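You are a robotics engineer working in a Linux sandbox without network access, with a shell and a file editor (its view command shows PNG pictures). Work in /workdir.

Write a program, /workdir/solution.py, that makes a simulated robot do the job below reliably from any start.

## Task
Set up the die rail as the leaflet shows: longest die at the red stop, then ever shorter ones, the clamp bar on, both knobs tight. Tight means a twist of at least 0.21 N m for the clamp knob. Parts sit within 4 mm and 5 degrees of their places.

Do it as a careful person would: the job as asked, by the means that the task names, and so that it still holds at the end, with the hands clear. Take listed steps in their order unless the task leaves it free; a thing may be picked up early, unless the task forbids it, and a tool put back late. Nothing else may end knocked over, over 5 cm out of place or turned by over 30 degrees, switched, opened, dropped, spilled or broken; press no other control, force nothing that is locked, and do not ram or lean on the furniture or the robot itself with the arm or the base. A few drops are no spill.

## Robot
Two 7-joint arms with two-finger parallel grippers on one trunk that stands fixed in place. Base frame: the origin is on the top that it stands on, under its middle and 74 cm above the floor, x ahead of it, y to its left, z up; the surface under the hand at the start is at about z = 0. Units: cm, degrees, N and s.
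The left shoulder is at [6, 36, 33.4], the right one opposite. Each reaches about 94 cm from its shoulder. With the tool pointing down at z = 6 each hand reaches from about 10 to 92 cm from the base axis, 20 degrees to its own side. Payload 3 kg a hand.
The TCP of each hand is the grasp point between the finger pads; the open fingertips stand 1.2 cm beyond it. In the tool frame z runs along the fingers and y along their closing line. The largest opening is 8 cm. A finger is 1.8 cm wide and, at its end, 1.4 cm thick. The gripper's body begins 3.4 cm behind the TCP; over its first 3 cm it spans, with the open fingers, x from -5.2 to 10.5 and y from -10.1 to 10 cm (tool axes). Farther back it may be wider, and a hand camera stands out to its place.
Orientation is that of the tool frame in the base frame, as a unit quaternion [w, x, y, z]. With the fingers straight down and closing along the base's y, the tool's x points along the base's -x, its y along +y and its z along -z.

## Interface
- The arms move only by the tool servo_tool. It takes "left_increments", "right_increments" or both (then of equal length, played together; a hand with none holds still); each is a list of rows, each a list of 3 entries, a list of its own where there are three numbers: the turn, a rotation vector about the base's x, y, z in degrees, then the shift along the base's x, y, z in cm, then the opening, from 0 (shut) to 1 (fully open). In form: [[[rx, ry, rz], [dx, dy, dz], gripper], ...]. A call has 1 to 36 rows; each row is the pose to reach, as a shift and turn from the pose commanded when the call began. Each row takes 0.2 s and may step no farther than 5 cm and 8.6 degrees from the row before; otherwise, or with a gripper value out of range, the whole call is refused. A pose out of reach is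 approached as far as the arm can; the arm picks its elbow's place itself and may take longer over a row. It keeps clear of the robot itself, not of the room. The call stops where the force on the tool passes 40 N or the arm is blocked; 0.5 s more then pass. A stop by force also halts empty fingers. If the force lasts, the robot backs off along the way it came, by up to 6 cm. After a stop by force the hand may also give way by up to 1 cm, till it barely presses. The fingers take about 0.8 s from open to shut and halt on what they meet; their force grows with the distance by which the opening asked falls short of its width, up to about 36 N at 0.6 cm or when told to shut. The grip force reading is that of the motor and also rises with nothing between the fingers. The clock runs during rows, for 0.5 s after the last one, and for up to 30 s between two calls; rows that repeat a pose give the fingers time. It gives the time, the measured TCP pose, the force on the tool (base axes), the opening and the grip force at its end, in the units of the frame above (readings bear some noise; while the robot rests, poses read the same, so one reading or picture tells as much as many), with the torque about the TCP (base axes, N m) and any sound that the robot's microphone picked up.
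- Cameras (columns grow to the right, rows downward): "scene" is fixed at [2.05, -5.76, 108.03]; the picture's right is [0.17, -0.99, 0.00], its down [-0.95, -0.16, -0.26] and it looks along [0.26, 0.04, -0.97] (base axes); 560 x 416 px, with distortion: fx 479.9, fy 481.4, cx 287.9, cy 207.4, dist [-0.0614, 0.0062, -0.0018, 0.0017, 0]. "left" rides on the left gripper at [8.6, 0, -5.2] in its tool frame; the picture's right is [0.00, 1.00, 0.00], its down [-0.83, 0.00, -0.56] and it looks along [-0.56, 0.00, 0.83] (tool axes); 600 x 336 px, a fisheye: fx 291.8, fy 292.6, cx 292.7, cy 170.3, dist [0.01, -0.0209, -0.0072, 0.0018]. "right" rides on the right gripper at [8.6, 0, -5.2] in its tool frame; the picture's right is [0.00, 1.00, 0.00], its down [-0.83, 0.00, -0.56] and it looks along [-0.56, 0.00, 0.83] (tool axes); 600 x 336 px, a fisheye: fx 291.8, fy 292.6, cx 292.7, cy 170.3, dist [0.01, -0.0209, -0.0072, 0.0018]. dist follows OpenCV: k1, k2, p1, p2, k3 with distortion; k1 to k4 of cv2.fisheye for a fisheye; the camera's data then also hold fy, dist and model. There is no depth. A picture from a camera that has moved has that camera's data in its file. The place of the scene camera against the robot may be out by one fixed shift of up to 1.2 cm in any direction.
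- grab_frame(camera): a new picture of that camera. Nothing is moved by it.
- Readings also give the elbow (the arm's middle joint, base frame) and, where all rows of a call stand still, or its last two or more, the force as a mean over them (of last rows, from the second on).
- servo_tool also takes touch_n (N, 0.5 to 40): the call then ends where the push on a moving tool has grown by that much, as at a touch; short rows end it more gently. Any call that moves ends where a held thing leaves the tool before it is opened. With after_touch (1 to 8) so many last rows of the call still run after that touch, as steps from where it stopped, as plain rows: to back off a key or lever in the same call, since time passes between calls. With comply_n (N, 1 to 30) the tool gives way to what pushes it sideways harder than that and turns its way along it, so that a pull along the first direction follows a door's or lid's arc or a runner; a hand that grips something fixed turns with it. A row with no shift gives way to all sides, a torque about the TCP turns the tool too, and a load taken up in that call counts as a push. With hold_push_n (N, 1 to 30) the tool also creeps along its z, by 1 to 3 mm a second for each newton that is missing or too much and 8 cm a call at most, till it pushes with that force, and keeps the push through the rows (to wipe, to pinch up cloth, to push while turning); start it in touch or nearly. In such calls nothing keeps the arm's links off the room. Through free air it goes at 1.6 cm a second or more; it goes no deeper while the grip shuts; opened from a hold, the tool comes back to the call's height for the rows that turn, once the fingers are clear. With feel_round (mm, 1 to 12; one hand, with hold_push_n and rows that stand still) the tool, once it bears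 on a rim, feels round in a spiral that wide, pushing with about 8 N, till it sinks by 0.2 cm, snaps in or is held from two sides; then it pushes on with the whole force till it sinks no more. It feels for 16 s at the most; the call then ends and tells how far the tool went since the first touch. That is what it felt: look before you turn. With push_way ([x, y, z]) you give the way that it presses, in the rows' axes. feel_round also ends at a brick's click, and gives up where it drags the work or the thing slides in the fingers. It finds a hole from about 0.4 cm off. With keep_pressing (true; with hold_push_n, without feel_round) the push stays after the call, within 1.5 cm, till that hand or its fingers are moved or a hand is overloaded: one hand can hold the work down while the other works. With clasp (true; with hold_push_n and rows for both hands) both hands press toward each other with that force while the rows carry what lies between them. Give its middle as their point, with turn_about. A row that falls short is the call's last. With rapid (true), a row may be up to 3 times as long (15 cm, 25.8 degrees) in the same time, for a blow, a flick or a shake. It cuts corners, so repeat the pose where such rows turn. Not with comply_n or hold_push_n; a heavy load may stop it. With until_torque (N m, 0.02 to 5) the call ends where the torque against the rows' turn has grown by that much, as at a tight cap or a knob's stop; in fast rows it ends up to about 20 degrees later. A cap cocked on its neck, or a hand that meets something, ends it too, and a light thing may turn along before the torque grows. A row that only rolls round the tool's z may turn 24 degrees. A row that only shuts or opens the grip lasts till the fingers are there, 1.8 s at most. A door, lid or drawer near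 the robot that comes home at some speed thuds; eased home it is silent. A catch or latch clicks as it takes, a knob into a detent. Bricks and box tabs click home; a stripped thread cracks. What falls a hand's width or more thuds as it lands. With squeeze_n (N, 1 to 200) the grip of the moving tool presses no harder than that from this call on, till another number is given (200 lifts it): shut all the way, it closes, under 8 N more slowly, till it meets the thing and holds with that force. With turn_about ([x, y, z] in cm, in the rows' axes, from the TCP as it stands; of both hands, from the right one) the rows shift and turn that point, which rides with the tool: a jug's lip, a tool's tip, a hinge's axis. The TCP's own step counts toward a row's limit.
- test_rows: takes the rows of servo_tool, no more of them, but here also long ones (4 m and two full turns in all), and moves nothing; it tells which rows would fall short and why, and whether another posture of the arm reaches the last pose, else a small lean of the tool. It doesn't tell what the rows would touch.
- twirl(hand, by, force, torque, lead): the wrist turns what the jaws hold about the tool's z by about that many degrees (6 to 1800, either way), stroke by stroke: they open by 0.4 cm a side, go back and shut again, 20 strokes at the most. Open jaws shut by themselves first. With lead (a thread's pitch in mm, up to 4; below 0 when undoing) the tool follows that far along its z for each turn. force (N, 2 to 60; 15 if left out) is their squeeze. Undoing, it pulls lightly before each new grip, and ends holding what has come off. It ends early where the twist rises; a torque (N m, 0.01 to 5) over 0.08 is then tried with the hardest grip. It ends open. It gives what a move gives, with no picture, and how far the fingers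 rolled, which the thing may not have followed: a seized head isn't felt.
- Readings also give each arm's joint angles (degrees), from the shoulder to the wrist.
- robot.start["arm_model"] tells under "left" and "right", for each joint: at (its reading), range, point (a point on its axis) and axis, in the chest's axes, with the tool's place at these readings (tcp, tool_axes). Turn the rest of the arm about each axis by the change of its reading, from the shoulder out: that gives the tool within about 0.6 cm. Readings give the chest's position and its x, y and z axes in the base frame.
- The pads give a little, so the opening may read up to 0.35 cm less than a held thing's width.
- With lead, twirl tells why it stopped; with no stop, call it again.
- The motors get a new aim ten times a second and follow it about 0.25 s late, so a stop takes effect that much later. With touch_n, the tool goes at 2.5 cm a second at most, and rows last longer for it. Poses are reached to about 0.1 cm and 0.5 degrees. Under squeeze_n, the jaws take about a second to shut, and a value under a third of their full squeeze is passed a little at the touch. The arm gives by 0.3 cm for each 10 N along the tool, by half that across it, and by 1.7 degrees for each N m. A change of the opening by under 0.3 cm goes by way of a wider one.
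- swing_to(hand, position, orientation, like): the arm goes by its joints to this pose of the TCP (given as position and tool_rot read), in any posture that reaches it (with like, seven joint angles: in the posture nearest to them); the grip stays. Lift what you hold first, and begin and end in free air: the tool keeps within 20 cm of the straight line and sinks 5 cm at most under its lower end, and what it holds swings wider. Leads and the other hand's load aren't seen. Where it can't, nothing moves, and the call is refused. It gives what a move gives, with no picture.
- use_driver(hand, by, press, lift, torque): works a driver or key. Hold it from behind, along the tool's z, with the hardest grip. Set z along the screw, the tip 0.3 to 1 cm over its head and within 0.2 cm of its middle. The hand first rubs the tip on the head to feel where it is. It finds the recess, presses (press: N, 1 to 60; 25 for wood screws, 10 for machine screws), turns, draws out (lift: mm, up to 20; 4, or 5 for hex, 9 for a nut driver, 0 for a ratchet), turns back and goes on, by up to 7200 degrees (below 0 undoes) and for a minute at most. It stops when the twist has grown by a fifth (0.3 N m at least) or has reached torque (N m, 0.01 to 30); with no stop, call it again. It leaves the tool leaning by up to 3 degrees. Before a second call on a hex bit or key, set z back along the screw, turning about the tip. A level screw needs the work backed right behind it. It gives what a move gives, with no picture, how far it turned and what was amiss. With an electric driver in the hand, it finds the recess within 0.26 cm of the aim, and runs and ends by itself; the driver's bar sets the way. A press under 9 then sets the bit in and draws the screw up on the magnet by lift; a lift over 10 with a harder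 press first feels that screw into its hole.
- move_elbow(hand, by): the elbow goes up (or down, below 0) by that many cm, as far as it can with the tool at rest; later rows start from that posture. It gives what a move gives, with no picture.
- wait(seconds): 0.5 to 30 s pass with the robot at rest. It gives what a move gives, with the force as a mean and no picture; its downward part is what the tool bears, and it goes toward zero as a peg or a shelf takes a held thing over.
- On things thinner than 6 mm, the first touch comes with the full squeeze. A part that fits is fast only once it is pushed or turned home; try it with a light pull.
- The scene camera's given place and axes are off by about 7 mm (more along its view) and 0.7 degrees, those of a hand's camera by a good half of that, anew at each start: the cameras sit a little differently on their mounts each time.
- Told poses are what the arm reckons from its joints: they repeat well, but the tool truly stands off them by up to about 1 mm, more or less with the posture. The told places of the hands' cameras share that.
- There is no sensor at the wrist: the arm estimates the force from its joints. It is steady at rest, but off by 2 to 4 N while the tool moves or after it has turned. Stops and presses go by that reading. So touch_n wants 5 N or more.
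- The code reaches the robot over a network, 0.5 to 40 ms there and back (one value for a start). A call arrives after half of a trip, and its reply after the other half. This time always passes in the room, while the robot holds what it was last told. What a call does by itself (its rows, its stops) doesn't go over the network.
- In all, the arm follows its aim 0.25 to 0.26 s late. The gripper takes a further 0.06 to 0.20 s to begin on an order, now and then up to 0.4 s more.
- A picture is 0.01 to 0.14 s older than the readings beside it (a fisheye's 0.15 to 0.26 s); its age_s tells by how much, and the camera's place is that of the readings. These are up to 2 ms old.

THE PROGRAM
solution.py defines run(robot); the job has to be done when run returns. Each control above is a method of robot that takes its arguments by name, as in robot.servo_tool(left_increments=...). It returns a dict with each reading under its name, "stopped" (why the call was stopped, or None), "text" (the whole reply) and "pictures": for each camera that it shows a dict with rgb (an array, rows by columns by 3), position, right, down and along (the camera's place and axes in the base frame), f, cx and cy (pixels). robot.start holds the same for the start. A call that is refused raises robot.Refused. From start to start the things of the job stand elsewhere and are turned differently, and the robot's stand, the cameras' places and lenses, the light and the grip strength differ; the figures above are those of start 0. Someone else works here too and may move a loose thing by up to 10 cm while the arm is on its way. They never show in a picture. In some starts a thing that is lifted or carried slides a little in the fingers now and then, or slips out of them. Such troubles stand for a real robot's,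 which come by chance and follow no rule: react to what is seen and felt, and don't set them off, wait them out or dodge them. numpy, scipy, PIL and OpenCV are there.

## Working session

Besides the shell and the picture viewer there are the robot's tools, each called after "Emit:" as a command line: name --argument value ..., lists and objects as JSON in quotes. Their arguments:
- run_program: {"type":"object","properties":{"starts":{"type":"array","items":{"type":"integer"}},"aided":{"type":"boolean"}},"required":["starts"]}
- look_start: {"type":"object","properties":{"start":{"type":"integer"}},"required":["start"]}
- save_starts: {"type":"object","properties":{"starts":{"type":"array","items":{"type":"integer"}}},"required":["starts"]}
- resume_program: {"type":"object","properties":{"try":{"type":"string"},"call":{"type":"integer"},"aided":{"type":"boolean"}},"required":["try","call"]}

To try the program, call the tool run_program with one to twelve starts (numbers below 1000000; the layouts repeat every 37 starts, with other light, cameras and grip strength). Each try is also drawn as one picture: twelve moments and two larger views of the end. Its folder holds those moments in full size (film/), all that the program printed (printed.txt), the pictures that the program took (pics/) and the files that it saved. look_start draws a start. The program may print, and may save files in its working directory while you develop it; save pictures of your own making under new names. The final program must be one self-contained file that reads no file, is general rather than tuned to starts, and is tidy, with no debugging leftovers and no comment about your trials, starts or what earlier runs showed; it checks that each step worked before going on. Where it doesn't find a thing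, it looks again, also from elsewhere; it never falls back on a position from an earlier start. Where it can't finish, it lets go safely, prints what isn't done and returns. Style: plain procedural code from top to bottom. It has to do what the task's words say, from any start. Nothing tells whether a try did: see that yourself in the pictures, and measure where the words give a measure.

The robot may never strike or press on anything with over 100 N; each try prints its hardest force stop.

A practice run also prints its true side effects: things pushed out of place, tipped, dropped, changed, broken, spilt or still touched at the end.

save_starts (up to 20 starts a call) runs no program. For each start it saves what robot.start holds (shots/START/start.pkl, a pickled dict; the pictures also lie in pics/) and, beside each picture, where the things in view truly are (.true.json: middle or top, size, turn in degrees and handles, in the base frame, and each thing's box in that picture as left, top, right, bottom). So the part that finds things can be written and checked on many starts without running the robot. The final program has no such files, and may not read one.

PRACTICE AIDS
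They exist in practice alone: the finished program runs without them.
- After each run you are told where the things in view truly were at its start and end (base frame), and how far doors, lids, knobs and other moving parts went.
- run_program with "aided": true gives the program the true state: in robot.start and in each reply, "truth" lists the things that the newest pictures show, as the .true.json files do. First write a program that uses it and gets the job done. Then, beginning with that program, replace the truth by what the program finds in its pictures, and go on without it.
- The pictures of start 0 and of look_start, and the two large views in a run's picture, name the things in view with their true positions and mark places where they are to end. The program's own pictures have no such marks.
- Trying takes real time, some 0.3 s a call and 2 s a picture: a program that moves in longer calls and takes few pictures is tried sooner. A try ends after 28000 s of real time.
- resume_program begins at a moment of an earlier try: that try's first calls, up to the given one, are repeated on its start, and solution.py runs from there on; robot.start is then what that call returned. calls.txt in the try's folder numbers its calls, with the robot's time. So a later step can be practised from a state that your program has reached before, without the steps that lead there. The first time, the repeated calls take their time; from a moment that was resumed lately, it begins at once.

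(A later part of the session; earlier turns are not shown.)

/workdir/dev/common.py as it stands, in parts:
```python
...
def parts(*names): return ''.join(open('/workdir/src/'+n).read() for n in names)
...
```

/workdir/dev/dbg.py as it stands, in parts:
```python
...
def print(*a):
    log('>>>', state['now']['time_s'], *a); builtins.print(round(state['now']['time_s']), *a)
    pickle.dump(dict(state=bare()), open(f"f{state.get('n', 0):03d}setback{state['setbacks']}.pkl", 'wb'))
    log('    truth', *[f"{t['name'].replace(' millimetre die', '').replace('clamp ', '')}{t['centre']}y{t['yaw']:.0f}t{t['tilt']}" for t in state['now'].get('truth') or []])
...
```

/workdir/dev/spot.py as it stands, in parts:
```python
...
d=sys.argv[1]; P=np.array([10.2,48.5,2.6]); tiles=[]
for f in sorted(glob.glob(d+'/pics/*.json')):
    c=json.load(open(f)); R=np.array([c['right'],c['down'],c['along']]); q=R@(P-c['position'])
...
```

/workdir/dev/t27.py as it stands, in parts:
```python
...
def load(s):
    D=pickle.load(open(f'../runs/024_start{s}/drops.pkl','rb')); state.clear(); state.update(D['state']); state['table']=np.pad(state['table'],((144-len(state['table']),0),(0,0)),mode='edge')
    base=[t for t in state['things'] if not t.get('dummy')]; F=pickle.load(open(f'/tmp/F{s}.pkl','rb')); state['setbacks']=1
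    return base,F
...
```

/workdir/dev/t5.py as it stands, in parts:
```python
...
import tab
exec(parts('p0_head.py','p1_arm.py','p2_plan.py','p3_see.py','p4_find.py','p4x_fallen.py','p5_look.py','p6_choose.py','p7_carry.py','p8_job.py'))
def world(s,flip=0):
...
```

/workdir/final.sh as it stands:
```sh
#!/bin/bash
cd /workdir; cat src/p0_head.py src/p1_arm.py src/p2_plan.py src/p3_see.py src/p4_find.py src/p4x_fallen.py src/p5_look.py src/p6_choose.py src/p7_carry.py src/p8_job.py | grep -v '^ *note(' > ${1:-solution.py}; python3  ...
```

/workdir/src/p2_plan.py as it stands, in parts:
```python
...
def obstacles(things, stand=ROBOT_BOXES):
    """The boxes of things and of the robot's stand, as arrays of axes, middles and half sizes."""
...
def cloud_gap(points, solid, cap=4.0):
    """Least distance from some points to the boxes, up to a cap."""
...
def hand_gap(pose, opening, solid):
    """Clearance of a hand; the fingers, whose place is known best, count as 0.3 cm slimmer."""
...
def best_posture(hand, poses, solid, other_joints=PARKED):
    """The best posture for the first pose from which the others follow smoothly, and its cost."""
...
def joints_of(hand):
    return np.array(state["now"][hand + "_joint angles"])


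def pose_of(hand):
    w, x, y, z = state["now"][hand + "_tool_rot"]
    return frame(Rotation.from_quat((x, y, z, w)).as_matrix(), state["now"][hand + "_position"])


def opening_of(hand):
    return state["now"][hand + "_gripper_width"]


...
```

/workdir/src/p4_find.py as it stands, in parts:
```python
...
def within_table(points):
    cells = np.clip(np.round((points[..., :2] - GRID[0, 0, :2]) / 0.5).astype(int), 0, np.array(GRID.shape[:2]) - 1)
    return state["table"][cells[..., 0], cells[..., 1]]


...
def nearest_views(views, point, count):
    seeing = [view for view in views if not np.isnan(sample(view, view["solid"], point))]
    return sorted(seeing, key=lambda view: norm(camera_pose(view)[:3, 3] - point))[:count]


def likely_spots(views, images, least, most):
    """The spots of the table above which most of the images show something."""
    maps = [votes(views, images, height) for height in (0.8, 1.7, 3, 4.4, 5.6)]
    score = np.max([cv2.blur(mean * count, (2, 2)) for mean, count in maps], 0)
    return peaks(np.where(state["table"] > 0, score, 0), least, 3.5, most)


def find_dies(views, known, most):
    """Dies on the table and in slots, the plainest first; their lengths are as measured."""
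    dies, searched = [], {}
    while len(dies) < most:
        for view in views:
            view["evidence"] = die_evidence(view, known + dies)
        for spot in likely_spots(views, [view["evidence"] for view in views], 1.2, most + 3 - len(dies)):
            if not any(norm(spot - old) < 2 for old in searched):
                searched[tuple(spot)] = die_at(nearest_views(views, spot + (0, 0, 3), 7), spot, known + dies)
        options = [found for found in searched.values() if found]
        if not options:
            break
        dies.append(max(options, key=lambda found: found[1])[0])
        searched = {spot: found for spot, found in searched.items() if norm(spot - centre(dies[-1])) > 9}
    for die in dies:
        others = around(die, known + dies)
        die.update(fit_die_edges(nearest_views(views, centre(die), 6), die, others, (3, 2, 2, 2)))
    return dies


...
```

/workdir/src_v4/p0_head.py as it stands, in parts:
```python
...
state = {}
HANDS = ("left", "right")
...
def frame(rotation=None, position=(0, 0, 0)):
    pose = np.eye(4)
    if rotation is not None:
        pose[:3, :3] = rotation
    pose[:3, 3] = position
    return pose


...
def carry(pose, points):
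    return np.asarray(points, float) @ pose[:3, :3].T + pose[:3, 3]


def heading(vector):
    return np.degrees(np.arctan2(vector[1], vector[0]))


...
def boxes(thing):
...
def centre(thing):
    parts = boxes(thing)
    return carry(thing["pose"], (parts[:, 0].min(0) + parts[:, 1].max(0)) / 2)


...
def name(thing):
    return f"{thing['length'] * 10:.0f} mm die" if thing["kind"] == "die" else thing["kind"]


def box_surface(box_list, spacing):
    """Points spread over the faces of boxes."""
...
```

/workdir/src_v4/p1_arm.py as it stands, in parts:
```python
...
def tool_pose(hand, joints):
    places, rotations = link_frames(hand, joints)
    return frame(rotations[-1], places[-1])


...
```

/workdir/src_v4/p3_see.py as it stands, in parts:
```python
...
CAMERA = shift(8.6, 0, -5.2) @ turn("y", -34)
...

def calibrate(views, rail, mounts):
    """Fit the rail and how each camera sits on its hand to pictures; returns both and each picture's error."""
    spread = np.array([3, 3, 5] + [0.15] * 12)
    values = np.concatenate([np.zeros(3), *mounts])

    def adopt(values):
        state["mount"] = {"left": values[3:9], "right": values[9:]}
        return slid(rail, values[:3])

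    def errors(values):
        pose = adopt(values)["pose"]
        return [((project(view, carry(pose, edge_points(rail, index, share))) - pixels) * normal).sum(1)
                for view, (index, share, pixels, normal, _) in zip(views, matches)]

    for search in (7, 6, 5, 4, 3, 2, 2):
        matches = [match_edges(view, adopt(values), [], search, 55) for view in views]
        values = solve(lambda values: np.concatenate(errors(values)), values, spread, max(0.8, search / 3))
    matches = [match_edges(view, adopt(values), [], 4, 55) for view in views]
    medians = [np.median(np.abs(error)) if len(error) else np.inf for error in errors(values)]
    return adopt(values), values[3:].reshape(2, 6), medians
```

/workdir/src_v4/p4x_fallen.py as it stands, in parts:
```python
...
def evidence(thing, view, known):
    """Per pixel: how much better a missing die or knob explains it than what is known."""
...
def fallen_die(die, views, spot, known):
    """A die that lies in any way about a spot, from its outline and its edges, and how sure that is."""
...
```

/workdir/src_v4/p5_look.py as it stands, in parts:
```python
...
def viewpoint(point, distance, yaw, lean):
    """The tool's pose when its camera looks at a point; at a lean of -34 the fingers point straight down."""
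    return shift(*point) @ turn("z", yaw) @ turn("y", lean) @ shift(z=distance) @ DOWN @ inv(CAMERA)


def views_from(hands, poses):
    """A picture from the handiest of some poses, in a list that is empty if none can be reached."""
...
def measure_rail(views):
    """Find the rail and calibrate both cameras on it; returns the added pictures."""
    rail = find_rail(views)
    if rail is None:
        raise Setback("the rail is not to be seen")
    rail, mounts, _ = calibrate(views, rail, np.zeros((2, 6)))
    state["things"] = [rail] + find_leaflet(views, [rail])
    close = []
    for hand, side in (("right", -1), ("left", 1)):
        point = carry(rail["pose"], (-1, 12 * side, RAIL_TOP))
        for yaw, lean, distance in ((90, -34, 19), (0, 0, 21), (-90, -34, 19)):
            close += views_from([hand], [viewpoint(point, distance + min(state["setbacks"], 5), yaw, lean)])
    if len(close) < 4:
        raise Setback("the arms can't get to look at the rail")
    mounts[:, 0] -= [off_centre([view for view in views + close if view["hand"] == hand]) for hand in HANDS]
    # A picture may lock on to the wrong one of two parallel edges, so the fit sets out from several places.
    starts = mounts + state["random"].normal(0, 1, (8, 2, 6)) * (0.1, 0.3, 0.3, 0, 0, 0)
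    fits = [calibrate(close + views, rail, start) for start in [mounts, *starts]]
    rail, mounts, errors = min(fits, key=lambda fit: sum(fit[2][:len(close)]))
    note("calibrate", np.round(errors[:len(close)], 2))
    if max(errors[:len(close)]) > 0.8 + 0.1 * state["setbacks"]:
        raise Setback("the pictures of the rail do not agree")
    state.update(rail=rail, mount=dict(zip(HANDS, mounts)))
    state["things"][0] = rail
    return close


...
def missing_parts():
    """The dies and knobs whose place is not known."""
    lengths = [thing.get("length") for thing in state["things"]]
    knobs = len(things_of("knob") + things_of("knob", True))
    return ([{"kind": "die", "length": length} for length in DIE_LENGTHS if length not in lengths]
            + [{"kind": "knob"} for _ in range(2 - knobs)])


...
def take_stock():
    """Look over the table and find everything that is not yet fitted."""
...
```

View /tmp/spot851.png

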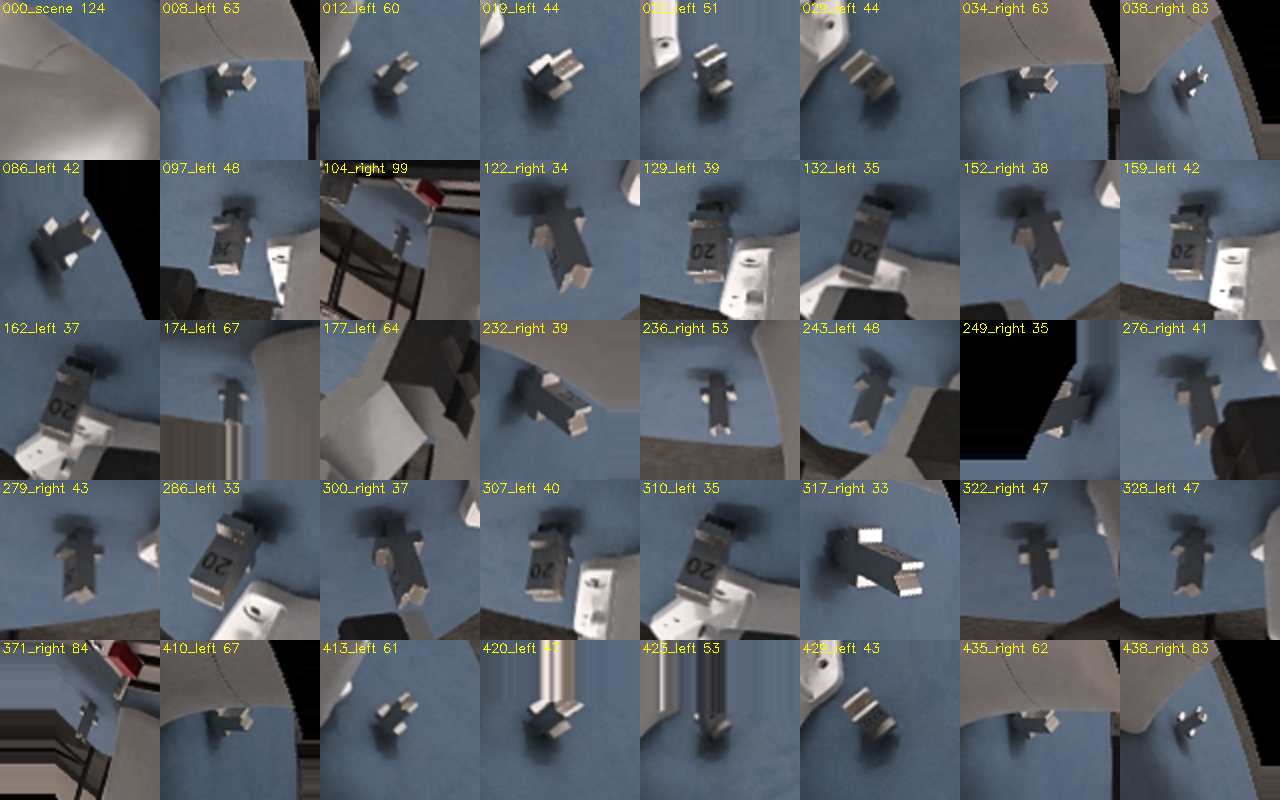

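```bash
cd /workdir && cat dev/t37.py | head -50; sed -n '/^def read_picture/,/^def camera_pose/p' src/p3_see.py | head -70; sed -n '/^def votes/,/^def standing/p' src/p4_find.py | head -70; sed -n '/^def die_evidence/,/^def find_dies/p' src/p4_find.py; sed -n 1,60p runs/043_start851008/calls.txt | awk '{printf "%s:%s ", $1,$4}'
```

```text
exec(open('t36.py').read().rsplit("if __name__",1)[0])
def fit_die(d):
    for k in range(4):
        try: put_down(d,fetch(d,die_goal(d['length']))); break
        except Setback as e: out.append(f'FAIL {e} {centre(d).round(1)}'); state['setbacks']+=1
    else: d['pose']=die_goal(d['length'])['places'][0]; out.append('GIVE UP')
    d['fitted']=True
for s in eval(sys.argv[1]):
    r=shuffle(s); out.clear(); print([(name(t),centre(t).round(1).tolist(),round(t['pose'][2,2],1),round(heading(t['pose'][:,0]))) for t in state['things'] if centre(t)[1]>10]); work(); [print('  ',o) for o in out]
def read_picture(hand, picture):
    """A picture with its camera and, per pixel, what its colour says and whether the robot is in the way."""
    axes = np.array([picture["right"], picture["down"], picture["along"]]).T
    view = {"hand": hand, "rgb": picture["rgb"], "tool": pose_of(hand),
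            "told": frame(Rotation.from_matrix(axes).as_matrix(), picture["position"]),
            "focal": np.array([picture["f"], picture["fy"]]), "middle": np.array([picture["cx"], picture["cy"]]),
            "lens": np.append(np.asarray(picture["dist"])[::-1], 1)}
    rays, angle = pixel_rays(view)
    eye = camera_pose(view)[:3, 3]
    hidden = outline(view, pieces(ROBOT_BOXES, 8))
    for arm, balls in ((hand, LOWER_BALLS), (OTHER[hand], np.arange(len(BALLS)))):
        for middle, radius in zip(ball_places(arm, joints_of(arm))[balls] - eye, BALL_RADIUS[balls] + 0.6):
            hidden |= rays @ middle > np.sqrt(max(middle @ middle - radius ** 2, 1))
    finger = pieces(FINGER_BOXES) + (0, opening_of(hand) / 2, 0)
    own = np.concatenate([finger, finger * (1, -1, 1), pieces([((-2, -10, -4.5), (2, 10, -3.3))], 2)])
    own = outline(view, carry(view["tool"], own))
    view["open"] = ~hidden & ~grown(own, 4 if state["rail"] else 14) & (angle < 1.0)

    rgb = view["rgb"].astype(np.float32)
    red, green, blue = np.moveaxis(cv2.GaussianBlur(rgb, (0, 0), 0.7), 2, 0)
    blueness = (blue - red) / (blue + red + 6)
    usable = view["open"] & (rays[..., 2] < -0.2) & (red + green + blue > 60)
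    level = np.percentile(blueness[usable], 80) if usable.sum() > 500 else 0.2
    table = usable & (np.abs(blueness - level) < 0.06)
    if table.any():
        level = np.median(blueness[table])
    light = red + green + blue
    view["solid"] = np.clip((level - blueness - 0.05) / 0.06, 0, 1)
    view["light"] = light / (np.median(light[table]) if table.any() else 250)
    plain = (view["open"] * (1 - view["solid"])).astype(np.float32)
    nearby = cv2.blur(plain * light, (61, 61)) / (cv2.blur(plain, (61, 61)) + 1e-3)
    view["bare"] = plain * np.clip((light / (nearby + 1) - 0.75) / 0.2, 0, 1)
    tones = cv2.GaussianBlur(np.log(rgb + 25), (0, 0), 0.7) @ ((0.33, -0.8), (0.33, 0), (0.33, 0.8))
    down, right = np.gradient(tones, axis=(0, 1))
    power = (right ** 2 + down ** 2).sum(2) + 0.025 ** 2
    grain = np.dstack([(right ** 2 - down ** 2).sum(2) / power, 2 * (right * down).sum(2) / power])
    view["grain"] = np.round(100 * grain).astype(np.int8)
    view["soft grain"] = cv2.GaussianBlur(grain * view["open"][..., None], (0, 0), 1.2).astype(np.float16)
    view["red"] = np.clip(((red - green) / (red + green + 12) - 0.2) / 0.15, 0, 1)
    view["yellow"] = np.clip(((green - blue) / (green + blue + 12) - 0.14) / 0.1, 0, 1)
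    return view


def take_view(hand):
    order("wait", seconds=0.5)
    order("grab_frame", camera=hand)
    return read_picture(hand, state["now"]["pictures"][hand])


def sample(view, image, points):
    """Values of an image at the pixels of points; not a number where they are not seen."""
    pixels = np.round(project(view, points)).astype(int)
    rows, columns = np.clip(pixels[..., 1], 0, len(image) - 1), np.clip(pixels[..., 0], 0, image.shape[1] - 1)
    seen = (rows == pixels[..., 1]) & (columns == pixels[..., 0]) & view["open"][rows, columns]
    return np.where(seen, image[rows, columns], np.nan)


def between_pixels(image, pixels):
    """The channels of an image at fractional pixels."""
    return np.stack([map_coordinates(channel, np.moveaxis(pixels[..., ::-1], -1, 0), float, order=1, mode="nearest")
                     for channel in np.moveaxis(image, 2, 0)], -1)


# ---------------------------------------------------------------- fitting edges

DIE_PROFILE = [(0.55, 0), (0.64, 0.25), (0.64, 1.2), (1.5, 1.2), (1.5, 2), (0.8, 2), (0.8, 5.2), (0.5, 5.2)]


def ring(radius, z, count, x=0.0, y=0.0):
    points = np.array([(x + radius * np.cos(a), y + radius * np.sin(a), z)
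def votes(views, images, height):
    """For each spot of the table, at a height: the mean of the images there, and how many show it."""
    seen = np.array([sample(view, image, GRID + (0, 0, height)) for view, image in zip(views, images)])
    count = (~np.isnan(seen)).sum(0)
    return (np.nansum(seen, 0) / np.maximum(count, 1)).astype(np.float32), count


def peaks(score, least, apart, most):
    """The best spots of a map over the table."""
    score, found = score.copy(), []
    while len(found) < most and score.max() > least:
        found.append(GRID.reshape(-1, 3)[score.argmax()])
        score[norm(GRID - found[-1], axis=2) < apart] = -np.inf
    return found


def gains(views, images, corners):
    """For many trial shapes: the sum of the images within their silhouettes."""
    total = np.zeros(len(corners))
    for view, image in zip(views, images):
        pixels = project(view, corners)
        low = np.maximum(np.floor(pixels.min((0, 1, 2))).astype(int) - 1, 0)
        high = np.ceil(pixels.max((0, 1, 2))).astype(int) + 2
        patch = image[low[1]:max(high[1], 0), low[0]:max(high[0], 0)].astype(np.float32)
        if not patch.any():
            continue
        zoom = 2 if patch.size < 12000 else 1
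        patch = cv2.resize(patch, None, fx=zoom, fy=zoom) / zoom ** 2
        for i, trial in enumerate((pixels - low + 0.5) * zoom - 0.5):
            mask = paint(np.zeros(patch.shape, np.uint8), trial)
            total[i] += cv2.mean(patch, mask)[0] * cv2.countNonZero(mask)
    return total


def climb(views, images, build, starts, spread, tops=1, rounds=12):
    """Search for the values for which build(values) covers most of the images; returns it and that gain."""
    starts = np.array(starts, float)
    first = build(starts[0])
    long_parts = None if first["kind"] in ("die", "knob") else pieces(boxes(first)[:4], 9)

    def scores(trials):
        things = [build(values) for values in trials]
        return gains(views, images, np.array([
            carry(thing["pose"], box_corners(thing) if long_parts is None else long_parts) for thing in things]))

    results = []
    for values in starts[np.argsort(-scores(starts))[:tops]]:
        for size in np.geomspace(1, 0.08, rounds):
            steps = state["random"].normal(0, size, (7, len(values))) * spread
            trials = np.vstack([values, values + steps, values - steps])
            score = scores(trials)
            values = trials[score.argmax()]
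        results.append((score.max(), values))
    gain, values = max(results, key=lambda result: result[0])
    return build(values), gain


def filled(views, images, thing):
    """The mean of the images within the silhouette of a thing."""
    values = np.concatenate([image[silhouette(view, [thing]) & view["open"]] for view, image in zip(views, images)])
    return values.mean() if len(values) > 30 else -1


def standing(kind, values, height=0.0):
def die_evidence(view, known):
    """Per pixel: how much better a die explains it than what is known so far."""
    image = np.where(unexplained(view, known), 1.3 * view["solid"] - 0.3, 0)
    rest = grown(silhouette(view, [thing for thing in known if thing["kind"] != "holder"]), 1)
    for holder in [thing for thing in known if thing["kind"] == "holder"]:
        mask = grown(silhouette(view, [holder]), -1) & view["open"] & ~rest
        if mask.sum() > 100:
            lighter = view["light"] / np.percentile(view["light"][mask], 55)
            image[mask] = np.clip((lighter[mask] - 1.3) * 2.5, -0.2, 1)
    return image - 0.5 * view["bare"] - 0.5 * cv2.erode(view["bare"], np.ones((3, 3)))


def nearest_views(views, point, count):
    seeing = [view for view in views if not np.isnan(sample(view, view["solid"], point))]
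    return sorted(seeing, key=lambda view: norm(camera_pose(view)[:3, 3] - point))[:count]


def likely_spots(views, images, least, most):
    """The spots of the table above which most of the images show something."""
    maps = [votes(views, images, height) for height in (0.8, 1.7, 3, 4.4, 5.6)]
    score = np.max([cv2.blur(mean * count, (2, 2)) for mean, count in maps], 0)
    return peaks(np.where(state["table"] > 0, score, 0), least, 3.5, most)


def find_dies(views, known, most):
1:servo_tool 2:wait 3:swing_to 4:swing_to 5:swing_to 6:wait 7:grab_frame 8:swing_to 9:wait 10:grab_frame 11:swing_to 12:wait 13:grab_frame 14:swing_to 15:wait 16:grab_frame 17:swing_to 18:wait 19:grab_frame 20:swing_to 21:wait 22:grab_frame 23:swing_to 24:wait 25:grab_frame 26:swing_to 27:swing_to 28:wait 29:grab_frame 30:swing_to 31:wait 32:grab_frame 33:swing_to 34:wait 35:grab_frame 36:swing_to 37:wait 38:grab_frame 39:swing_to 40:wait 41:grab_frame 42:swing_to 43:wait 44:grab_frame 45:swing_to 46:wait 47:grab_frame 48:swing_to 49:swing_to 50:wait 51:grab_frame 52:swing_to 53:swing_to 54:wait 55:grab_frame 56:swing_to 57:swing_to 58:swing_to 59:wait 60:grab_frame 
```

```bash
cd /workdir/dev && export OMP_NUM_THREADS=1 OPENBLAS_NUM_THREADS=1 && cat > t42.py <<'E'
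from common import *
exec(parts('p0_head.py','p1_arm.py','p2_plan.py','p3_see.py','p4_find.py','p4x_fallen.py','p5_look.py','p6_choose.py','p7_carry.py','p8_job.py'))
d=sys.argv[1]; F=[f for f in sorted(glob.glob(d+'/pics/*.json')) if '/000_' not in f]
def pic(f):
    c=json.load(open(f)); c['rgb']=cv2.imread(f[:-5]+'.png')[...,::-1].copy(); return c
def put(now,h,T):
    x,y,z,w=Rotation.from_matrix(T[:3,:3]).as_quat(); now[h+'_tool_rot']=[w,x,y,z]; now[h+'_position']=T[:3,3].tolist()
class R:
    class Refused(Exception): pass
    def swing_to(s,hand,position,orientation,like): return {hand+'_joint angles':like,hand+'_position':position,hand+'_tool_rot':orientation,'stopped':None}
    def wait(s,seconds): return {'stopped':None}
    def grab_frame(s,camera):
        f=F.pop(0); c=pic(f); T=frame(Rotation.from_matrix(np.array([c['right'],c['down'],c['along']]).T).as_matrix(),c['position'])@inv(CAMERA)
        off=norm((T-pose_of(camera))[:3,3]); now={'pictures':{camera:c},'stopped':None}; put(now,camera,T)
        if off>1 or camera not in f: print('diverged',f,round(off,1))
        return now
now={}
for h,j in (('left',[8.3,-19.5,11.3,136.7,4.2,62.5,17.1]),('right',[4.7,1.6,2.0,114.3,0.0,64.2,6.7])):
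    now[h+'_joint angles']=j; now[h+'_gripper_width']=8; put(now,h,tool_pose(h,np.array(j)))
state.update(robot=R(), now=now, rail=None, things=[], held=dict.fromkeys(HANDS), grip=dict.fromkeys(HANDS, 8), mount={hand: np.zeros(6) for hand in HANDS}, shunned={hand: [] for hand in HANDS}, setbacks=0, vain_searches=0, random=np.random.default_rng(0))
def note(tag,*a):
    if tag in('spots','calibrate'): print(tag,*a)
_fd=find_dies
def find_dies(views,known,most):
    pickle.dump(dict(views=views,state={k:v for k,v in state.items() if k not in('robot',)},known=known),open(sys.argv[2],'wb'))
    D=_fd(views,known,most); print('dies',[(round(x['length'],2),centre(x).round(1).tolist()) for x in D]); return D
_da=die_at
def die_at(v,s,k):
    r=_da(v,s,k); print('  at',s[:2],len(v),r and (round(r[0]['length'],2),centre(r[0]).round(1).tolist(),round(r[1],1))); return r
def look_for_missing(views):
    missing=missing_parts(); print('missing',missing,[(name(t),centre(t).round().tolist()) for t in state['things']])
    print('spots',np.round(likely_spots(views,[evidence(missing[0],v,state['things']) for v in views],0.8,12))[:,:2].tolist())
    print('table at die',within_table(np.array([10.2,48.5,0]))); sys.exit()
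take_stock(); print('all found')
E
(timeout 200 python3 t42.py ../runs/043_start851008 /tmp/r851.pkl > /tmp/r851.txt 2>&1 & timeout 200 python3 t42.py ../runs/042_start302409 /tmp/r302.pkl > /tmp/r302.txt 2>&1; wait); cat /tmp/r851.txt; echo; cat /tmp/r302.txt
```

```text
diverged ../runs/043_start851008/pics/008_left.json 6.0
diverged ../runs/043_start851008/pics/012_left.json 6.1
diverged ../runs/043_start851008/pics/015_left.json 6.0
diverged ../runs/043_start851008/pics/019_left.json 6.0
diverged ../runs/043_start851008/pics/022_left.json 6.0
diverged ../runs/043_start851008/pics/026_left.json 6.0
diverged ../runs/043_start851008/pics/029_left.json 6.0
diverged ../runs/043_start851008/pics/034_right.json 5.9
diverged ../runs/043_start851008/pics/038_right.json 5.9
diverged ../runs/043_start851008/pics/041_right.json 5.9
diverged ../runs/043_start851008/pics/045_right.json 5.9
diverged ../runs/043_start851008/pics/048_right.json 5.9
diverged ../runs/043_start851008/pics/052_right.json 5.9
diverged ../runs/043_start851008/pics/055_right.json 5.9
diverged ../runs/043_start851008/pics/060_right.json 6.0
diverged ../runs/043_start851008/pics/065_right.json 5.9
diverged ../runs/043_start851008/pics/071_right.json 6.0
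diverged ../runs/043_start851008/pics/080_left.json 5.9
diverged ../runs/043_start851008/pics/086_left.json 5.9
diverged ../runs/043_start851008/pics/092_left.json 5.9
calibrate [0.24 0.19 0.32 0.27 0.25 0.24]
diverged ../runs/043_start851008/pics/097_left.json 5.9
diverged ../runs/043_start851008/pics/104_right.json 6.0
  at [ 31. -17.] 7 (np.float64(2.47), [30.8, -18.4, 2.6], np.float64(23.7))
  at [30.  41.5] 7 (np.float64(7.0), [29.9, 39.5, 3.6], np.float64(29.3))
  at [38. 32.] 7 (np.float64(3.97), [38.0, 31.0, 2.6], np.float64(17.6))
  at [ 39.5 -24. ] 7 (np.float64(4.99), [40.3, -25.0, 3.6], np.float64(23.0))
  at [30.5 38. ] 7 (np.float64(7.0), [29.9, 39.5, 3.6], np.float64(28.9))
  at [ 19.5 -23. ] 7 (np.float64(1.44), [20.2, -23.9, 2.6], np.float64(10.1))
  at [ 20.5 -48. ] 6 (np.float64(2.95), [21.0, -48.4, 2.6], np.float64(16.2))
  at [31.5 45.5] 7 (np.float64(7.02), [30.0, 39.5, 3.6], np.float64(30.8))
  at [31. 49.] 7 (np.float64(7.31), [30.0, 42.4, 3.6], np.float64(7.4))
  at [11.5 49. ] 6 (np.float64(1.95), [10.2, 48.5, 2.6], np.float64(8.2))
  at [28.  49.5] 7 None
  at [38.5 28.5] 7 (np.float64(3.96), [38.0, 31.0, 2.6], np.float64(17.6))
  at [29. 24.] 7 None
dies [(np.float64(6.98), [29.9, 39.5, 3.6]), (np.float64(2.46), [30.8, -18.4, 2.6]), (np.float64(4.98), [40.3, -25.0, 3.6]), (np.float64(3.96), [38.0, 31.0, 2.6]), (np.float64(2.95), [21.0, -48.4, 2.6]), (np.float64(1.43), [20.2, -23.9, 2.6]), (np.float64(1.94), [10.2, 48.5, 2.6])]
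all found

diverged ../runs/042_start302409/pics/007_left.json 5.9
diverged ../runs/042_start302409/pics/011_left.json 6.0
diverged ../runs/042_start302409/pics/014_left.json 6.0
diverged ../runs/042_start302409/pics/018_left.json 6.0
diverged ../runs/042_start302409/pics/021_left.json 6.1
diverged ../runs/042_start302409/pics/025_left.json 6.0
diverged ../runs/042_start302409/pics/028_left.json 5.9
diverged ../runs/042_start302409/pics/033_right.json 6.0
diverged ../runs/042_start302409/pics/037_right.json 6.0
diverged ../runs/042_start302409/pics/040_right.json 6.0
diverged ../runs/042_start302409/pics/044_right.json 6.1
diverged ../runs/042_start302409/pics/047_right.json 6.0
diverged ../runs/042_start302409/pics/051_right.json 6.0
diverged ../runs/042_start302409/pics/054_right.json 6.0
diverged ../runs/042_start302409/pics/059_right.json 6.0
diverged ../runs/042_start302409/pics/063_right.json 6.0
diverged ../runs/042_start302409/pics/072_right.json 6.0
diverged ../runs/042_start302409/pics/079_left.json 6.0
diverged ../runs/042_start302409/pics/085_left.json 5.9
diverged ../runs/042_start302409/pics/091_left.json 5.9
calibrate [0.16 0.2  0.19 0.41 0.24 0.19]
diverged ../runs/042_start302409/pics/096_left.json 5.9
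diverged ../runs/042_start302409/pics/1005_right.json 10.9
  at [37.5 32.5] 7 (np.float64(3.9), [38.0, 31.0, 2.6], np.float64(20.1))
  at [29. 39.] 7 (np.float64(6.96), [30.0, 39.5, 3.6], np.float64(28.5))
  at [30.  42.5] 7 (np.float64(6.95), [30.0, 39.5, 3.6], np.float64(31.2))
  at [39.5 29.5] 7 (np.float64(3.9), [38.0, 31.0, 2.6], np.float64(19.8))
  at [ 31. -17.] 7 (np.float64(2.47), [30.6, -18.4, 2.6], np.float64(11.7))
  at [ 39.  -23.5] 7 (np.float64(5.06), [40.2, -25.1, 3.6], np.float64(10.4))
  at [ 20.5 -24. ] 7 (np.float64(1.46), [20.1, -23.9, 2.6], np.float64(11.3))
  at [ 41.  -26.5] 7 (np.float64(5.06), [40.2, -25.1, 3.6], np.float64(10.6))
  at [11.5 49. ] 7 (np.float64(1.94), [10.3, 48.5, 2.6], np.float64(7.9))
  at [31.5 48. ] 7 (np.float64(7.2), [30.0, 40.1, 3.6], np.float64(16.7))
  at [28.5 49.5] 7 None
  at [ 20.  -48.5] 4 (np.float64(2.97), [20.9, -48.5, 2.6], np.float64(10.9))
dies [(np.float64(6.96), [30.0, 39.5, 3.6]), (np.float64(3.89), [38.1, 31.0, 2.6]), (np.float64(7.44), [29.9, 39.8, 3.6]), (np.float64(2.45), [30.7, -18.4, 2.6]), (np.float64(1.46), [20.1, -23.9, 2.6]), (np.float64(2.96), [20.9, -48.5, 2.6]), (np.float64(5.05), [40.2, -25.1, 3.6])]
missing [{'kind': 'die', 'length': 2.0}] [('rail', [28.0, 5.0, 3.0]), ('leaflet', [60.0, 13.0, 13.0]), ('bar', [12.0, 2.0, 0.0]), ('knob', [40.0, 18.0, 1.0]), ('knob', [35.0, -11.0, 1.0]), ('holder', [30.0, 38.0, 1.0]), ('holder', [41.0, -28.0, 1.0]), ('70 mm die', [30.0, 40.0, 4.0]), ('40 mm die', [38.0, 31.0, 3.0]), ('25 mm die', [31.0, -18.0, 3.0]), ('15 mm die', [20.0, -24.0, 3.0]), ('30 mm die', [21.0, -48.0, 3.0]), ('50 mm die', [40.0, -25.0, 4.0])]
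spots [[12.0, 49.0], [28.0, 50.0], [32.0, 50.0], [32.0, 44.0], [29.0, 24.0], [28.0, 46.0], [29.0, 20.0], [29.0, -14.0], [8.0, 28.0], [8.0, 51.0], [8.0, -44.0], [11.0, -42.0]]
table at die 10.5
```

```bash
cd /workdir/dev && export OMP_NUM_THREADS=1 OPENBLAS_NUM_THREADS=1 && python3 - <<'E'
s=open('t42.py').read()
s=s.replace("F=[f for f in sorted(glob.glob(d+'/pics/*.json')) if '/000_' not in f]","F=[f for f in sorted(glob.glob(d+'/pics/*.json'),key=lambda f:int(f.split('/')[-1].split('_')[0])) if '/000_' not in f]")
s=s.replace("off=norm((T-pose_of(camera))[:3,3]); now={'pictures':{camera:c},'stopped':None}; put(now,camera,T)","off=norm((pose_of(camera)@CAMERA)[:3,3]-c['position']); now={'pictures':{camera:c},'stopped':None}")
s=s.replace("(round(x['length'],2),","(round(float(x['length']),2),").replace("(round(r[0]['length'],2),centre(r[0]).round(1).tolist(),round(r[1],1))","(round(float(r[0]['length']),2),centre(r[0]).round(1).tolist(),round(float(r[1]),1))")
open('t42.py','w').write(s)
E
(timeout 200 python3 t42.py ../runs/043_start851008 /tmp/r851.pkl > /tmp/r851.txt 2>&1 & timeout 200 python3 t42.py ../runs/042_start302409 /tmp/r302.pkl > /tmp/r302.txt 2>&1; wait); cat /tmp/r851.txt; echo; cat /tmp/r302.txt; python3 - <<'E'
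import glob,json,numpy as np
F=sorted(glob.glob('/workdir/runs/043_start851008/pics/*.json'),key=lambda f:int(f.split('/')[-1].split('_')[0]))
S=[]
for f in F[25:]:
    c=json.load(open(f)); p=np.array(c['position'])+25*np.array(c['along'])
    if abs(p[2]-2)<0.5 and not any(np.linalg.norm(p[:2]-q)<1.5 for q in S[-1:]): S.append(p[:2].round())
print('spots looked at closely in the real run:',[q.tolist() for q in S])
E
```

```text
calibrate [0.25 0.18 0.34 0.32 0.2  0.25]
  at [ 31. -17.] 7 (2.47, [30.7, -18.4, 2.6], 23.6)
  at [37.5 31.5] 7 (3.95, [38.0, 31.0, 2.6], 22.8)
  at [ 20.5 -24. ] 7 (1.45, [20.2, -23.9, 2.6], 16.4)
  at [29.  38.5] 7 (6.99, [29.9, 39.5, 3.6], 29.6)
  at [30. 42.] 7 (7.01, [29.9, 39.5, 3.6], 29.6)
  at [ 39.5 -24.5] 7 (5.0, [40.2, -25.0, 3.6], 23.4)
  at [ 20.5 -48. ] 7 (2.94, [21.0, -48.4, 2.6], 18.7)
  at [11.5 49. ] 7 (1.94, [10.2, 48.4, 2.6], 9.9)
  at [31.5 45.5] 7 (7.01, [30.0, 39.5, 3.6], 31.4)
  at [28. 48.] 7 (7.23, [30.0, 41.0, 3.6], 11.3)
  at [32.  48.5] 7 None
  at [31.5 45. ] 7 None
  at [29. 24.] 7 None
dies [(7.0, [30.0, 39.5, 3.6]), (2.47, [30.8, -18.4, 2.6]), (4.99, [40.2, -25.0, 3.6]), (3.95, [38.0, 31.0, 2.6]), (2.95, [21.0, -48.4, 2.6]), (1.43, [20.2, -23.9, 2.6]), (7.24, [29.9, 41.0, 3.6])]
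missing [{'kind': 'die', 'length': 2.0}] [('rail', [28.0, 5.0, 3.0]), ('leaflet', [60.0, 13.0, 13.0]), ('bar', [12.0, 2.0, 0.0]), ('knob', [40.0, 18.0, 1.0]), ('knob', [35.0, -11.0, 1.0]), ('holder', [30.0, 39.0, 1.0]), ('holder', [41.0, -27.0, 1.0]), ('70 mm die', [30.0, 39.0, 4.0]), ('25 mm die', [31.0, -18.0, 3.0]), ('50 mm die', [40.0, -25.0, 4.0]), ('40 mm die', [38.0, 31.0, 3.0]), ('30 mm die', [21.0, -48.0, 3.0]), ('15 mm die', [20.0, -24.0, 3.0])]
spots [[12.0, 49.0], [28.0, 50.0], [32.0, 48.0], [29.0, 24.0], [28.0, 46.0], [32.0, 44.0], [29.0, -14.0], [32.0, 29.0], [8.0, 28.0], [8.0, -44.0], [28.0, 29.0], [29.0, 20.0]]
table at die 10.5

calibrate [0.17 0.2  0.21 0.41 0.2  0.21]
  at [ 31. -17.] 7 (2.47, [30.6, -18.4, 2.6], 21.1)
  at [37. 31.] 7 (3.92, [38.0, 31.0, 2.6], 25.4)
  at [ 40.5 -26.5] 7 (5.01, [40.2, -25.1, 3.6], 23.1)
  at [ 20.5 -23.5] 7 (1.44, [20.1, -23.9, 2.6], 14.9)
  at [29. 39.] 7 (6.96, [30.0, 39.5, 3.6], 28.7)
  at [30.  42.5] 7 (6.96, [30.0, 39.5, 3.6], 31.3)
  at [11.5 49. ] 7 (1.95, [10.3, 48.5, 2.6], 10.0)
  at [ 20.  -48.5] 6 (2.95, [20.9, -48.4, 2.6], 14.6)
  at [ 39.5 -23. ] 7 (5.01, [40.2, -25.1, 3.6], 22.1)
  at [40.5 30.5] 7 (3.92, [38.0, 31.0, 2.6], 25.0)
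  at [31.5 49.5] 7 None
  at [28.5 47.5] 7 None
  at [ 29.  -13.5] 7 None
  at [32. 46.] 7 None
dies [(6.95, [30.0, 39.5, 3.6]), (3.92, [38.0, 31.0, 2.6]), (5.01, [40.2, -25.1, 3.6]), (2.45, [30.7, -18.4, 2.6]), (1.46, [20.1, -23.9, 2.6]), (2.94, [20.9, -48.4, 2.6]), (1.95, [10.3, 48.5, 2.6])]
all found
spots looked at closely in the real run: [[28.0, 49.0], [32.0, 48.0], [28.0, 5.0], [28.0, 13.0], [28.0, -3.0], [28.0, 21.0], [28.0, -11.0], [30.0, 39.0], [30.0, 47.0], [30.0, 30.0], [41.0, -27.0], [39.0, -20.0], [43.0, -35.0], [31.0, 9.0], [31.0, -1.0], [28.0, 50.0], [32.0, 48.0], [28.0, 5.0], [28.0, 13.0], [28.0, -3.0], [28.0, 21.0], [28.0, -11.0], [30.0, 39.0], [30.0, 46.0], [30.0, 31.0], [41.0, -27.0], [39.0, -20.0], [43.0, -35.0], [31.0, 9.0], [31.0, -1.0]]
```

```bash
cd /workdir && export OMP_NUM_THREADS=1 OPENBLAS_NUM_THREADS=1 && cp -r src src_v5 && python3 - <<'E'
def sub(p,a,b):
    s=open(p).read(); assert s.count(a)==1,(p,a); open(p,'w').write(s.replace(a,b))
p='src/p4_find.py'
sub(p,'''1.2, most + 3 - len(dies)):''','''1.2, most + 6 - len(dies)):''')
sub(p,'''        options = [found for found in searched.values() if found]
''','''        options = [found for found in searched.values() if found and not any(overlap(found[0], die) for die in dies)]
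''')
sub(p,'''def find_dies(views, known, most):''','''def overlap(thing, other):
    return cloud_gap(carry(thing["pose"], box_surface(boxes(thing), 0.5)), obstacles([other], [])) < -0.3


def find_dies(views, known, most):''')
p='src/p5_look.py'
sub(p,'''        close = []
        for yaw in range(0, 360, 90):
            close += views_from(HANDS, [viewpoint(spots[0] + (0, 0, 2), 25, yaw + off, lean)
                                        for off in (0, 25, -25) for lean in (-45, -30)])
''','''        close, point = [], spots[0] + (0, 0, 2)
        for distance, leans in ((25, (-45, -30)), (32, (-60, -45, -15, 15))):
            for yaw in range(0, 360, 90) if len(close) < 2 else []:
                close += views_from(HANDS, [viewpoint(point, distance, yaw + off, lean)
                                            for off in (0, 25, -25) for lean in leans])
        close += nearest_views(views, point, max(0, 3 - len(close)))
''')
E
cd dev && cat > t43.py <<'E'
from common import *
exec(parts('p0_head.py','p1_arm.py','p2_plan.py','p3_see.py','p4_find.py','p4x_fallen.py','p5_look.py','p6_choose.py','p7_carry.py','p8_job.py'))
def note(*a): pass
D=pickle.load(open(sys.argv[1],'rb')); state.update(D['state']); views=D['views']; known=D['known']
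for seed in range(3):
    if seed: state['random']=np.random.default_rng(seed)
    t=time.time(); ds=find_dies(views,known,7); print(f'{time.time()-t:.0f}s',[(round(float(x['length']),1),centre(x).round().tolist()[:2]) for x in ds]); sys.stdout.flush()
state['things']=known+[d for d in ds if norm(centre(d)[:2]-(10,48))>4]; solid=obstacles(state['things']); spot=np.array([12,49,0.])
for dist,leans in ((25,(-45,-30)),(32,(-60,-45,-15,15))):
    print(dist,[[(h[0],yaw+off,lean) for off in (0,25,-25) for lean in leans for h in HANDS if hand_gap(P:=viewpoint(spot+(0,0,2),dist,yaw+off,lean),8,solid)>3.5 and best_posture(h,[P],solid)[0] is not None] for yaw in range(0,360,90)])
f,m=fallen_die({'kind':'die','length':2.0},nearest_views(views,spot+(0,0,2),3),spot,state['things']); print('from survey views',centre(f).round(1),round(f['pose'][2,2],2),round(heading(f['pose'][:,0])),round(m,2))
for s in ((8,28,0),(8,-44,0),(28,50,0)):
    s=np.array(s,float); f,m=fallen_die({'kind':'die','length':2.0},nearest_views(views,s+(0,0,2),3),s,state['things']); print('false spot',s,round(m,2))
E
(timeout 250 python3 t43.py /tmp/r851.pkl > /tmp/q1.txt 2>&1 & timeout 250 python3 t43.py /tmp/r302.pkl > /tmp/q2.txt 2>&1; wait); cat /tmp/q1.txt; echo; cat /tmp/q2.txt
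```

```text
38s [(7.0, [30.0, 39.0]), (5.0, [40.0, -25.0]), (2.5, [31.0, -18.0]), (4.0, [38.0, 31.0]), (2.9, [21.0, -48.0]), (1.4, [20.0, -24.0]), (1.9, [10.0, 48.0])]
39s [(7.0, [30.0, 39.0]), (2.5, [31.0, -18.0]), (5.0, [40.0, -25.0]), (4.0, [38.0, 31.0]), (2.9, [21.0, -48.0]), (1.4, [20.0, -24.0]), (1.9, [10.0, 48.0])]
43s [(7.0, [30.0, 39.0]), (2.5, [31.0, -18.0]), (5.0, [40.0, -25.0]), (4.0, [38.0, 31.0]), (2.9, [21.0, -48.0]), (1.4, [20.0, -24.0]), (1.9, [10.0, 48.0])]
25 [[], [], [], []]
32 [[('l', 0, 15), ('l', 25, 15), ('l', -25, -60), ('l', -25, 15), ('r', -25, 15)], [('l', 90, 15), ('l', 115, 15), ('l', 65, 15)], [('l', 180, -60), ('l', 180, -45), ('l', 205, -60), ('l', 205, -45), ('l', 155, -60), ('r', 155, -60), ('l', 155, 15)], [('l', 270, -60), ('l', 270, -45), ('l', 295, -60), ('l', 295, -45), ('l', 245, -60), ('l', 245, -45)]]
from survey views [10.2 48.4  2.6] 1.0 128 1.26
Traceback (most recent call last):
  File "/workdir/dev/t43.py", line 13, in <module>
    s=np.array(s,float); f,m=fallen_die({'kind':'die','length':2.0},nearest_views(views,s+(0,0,2),3),s,state['things']); print('false spot',s,round(m,2))
                             ~~~~~~~~~~^^^^^^^^^^^^^^^^^^^^^^^^^^^^^^^^^^^^^^^^^^^^^^^^^^^^^^^^^^^^^^^^^^^^^^^^^^^^^^^^
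  File "<string>", line 1252, in fallen_die
  File "<string>", line 1229, in middle_of
AttributeError: 'int' object has no attribute 'max'

44s [(7.0, [30.0, 39.0]), (3.9, [38.0, 31.0]), (5.0, [40.0, -25.0]), (2.4, [31.0, -18.0]), (1.5, [20.0, -24.0]), (2.9, [21.0, -48.0]), (1.9, [10.0, 49.0])]
45s [(7.0, [30.0, 39.0]), (3.9, [38.0, 31.0]), (5.0, [40.0, -25.0]), (2.4, [31.0, -18.0]), (1.5, [20.0, -24.0]), (2.9, [21.0, -48.0]), (1.9, [10.0, 49.0])]
46s [(7.0, [30.0, 39.0]), (3.9, [38.0, 31.0]), (5.0, [40.0, -25.0]), (2.4, [31.0, -18.0]), (1.5, [20.0, -24.0]), (2.9, [21.0, -48.0]), (1.9, [10.0, 49.0])]
25 [[], [], [], []]
32 [[('l', 0, 15), ('l', 25, 15), ('l', -25, -60), ('l', -25, 15), ('r', -25, 15)], [('l', 90, 15), ('l', 115, 15), ('l', 65, 15)], [('l', 180, -60), ('l', 180, -45), ('l', 205, -60), ('l', 205, -45), ('l', 155, -60), ('r', 155, -60), ('l', 155, 15)], [('l', 270, -60), ('l', 270, -45), ('l', 295, -60), ('l', 295, -45), ('l', 245, -60), ('l', 245, -45)]]
from survey views [10.2 48.5  2.6] 1.0 126 1.23
false spot [ 8. 28.  0.] 0.87
false spot [  8. -44.   0.] 0.7
false spot [28. 50.  0.] 0.43
```

```bash
cd /workdir && ./final.sh && cp solution.py final_v6.py && diff final_v5.py final_v6.py; awk 'length>120' solution.py | wc -l; python3 -m py_compile solution.py && echo compiled; for s in 333008 78555 912345 467113 120987 654321; do echo $s layout $((s%37)) $(ls -d runs/*start$s 2>/dev/null); done
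```

```text
unused top ['run']
2177 lines
1134a1135,1138
> def overlap(thing, other):
>     return cloud_gap(carry(thing["pose"], box_surface(boxes(thing), 0.5)), obstacles([other], [])) < -0.3
> 
> 
1141c1145
<         for spot in likely_spots(views, [view["evidence"] for view in views], 1.2, most + 3 - len(dies)):
---
>         for spot in likely_spots(views, [view["evidence"] for view in views], 1.2, most + 6 - len(dies)):
1144c1148
<         options = [found for found in searched.values() if found]
---
>         options = [found for found in searched.values() if found and not any(overlap(found[0], die) for die in dies)]
1361,1364c1365,1370
<         close = []
<         for yaw in range(0, 360, 90):
<             close += views_from(HANDS, [viewpoint(spots[0] + (0, 0, 2), 25, yaw + off, lean)
<                                         for off in (0, 25, -25) for lean in (-45, -30)])
---
>         close, point = [], spots[0] + (0, 0, 2)
>         for distance, leans in ((25, (-45, -30)), (32, (-60, -45, -15, 15))):
>             for yaw in range(0, 360, 90) if len(close) < 2 else []:
>                 close += views_from(HANDS, [viewpoint(point, distance, yaw + off, lean)
>                                             for off in (0, 25, -25) for lean in leans])
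>         close += nearest_views(views, point, max(0, 3 - len(close)))
0
compiled
333008 layout 8
78555 layout 4
912345 layout 36
467113 layout 25
120987 layout 34
654321 layout 13
```

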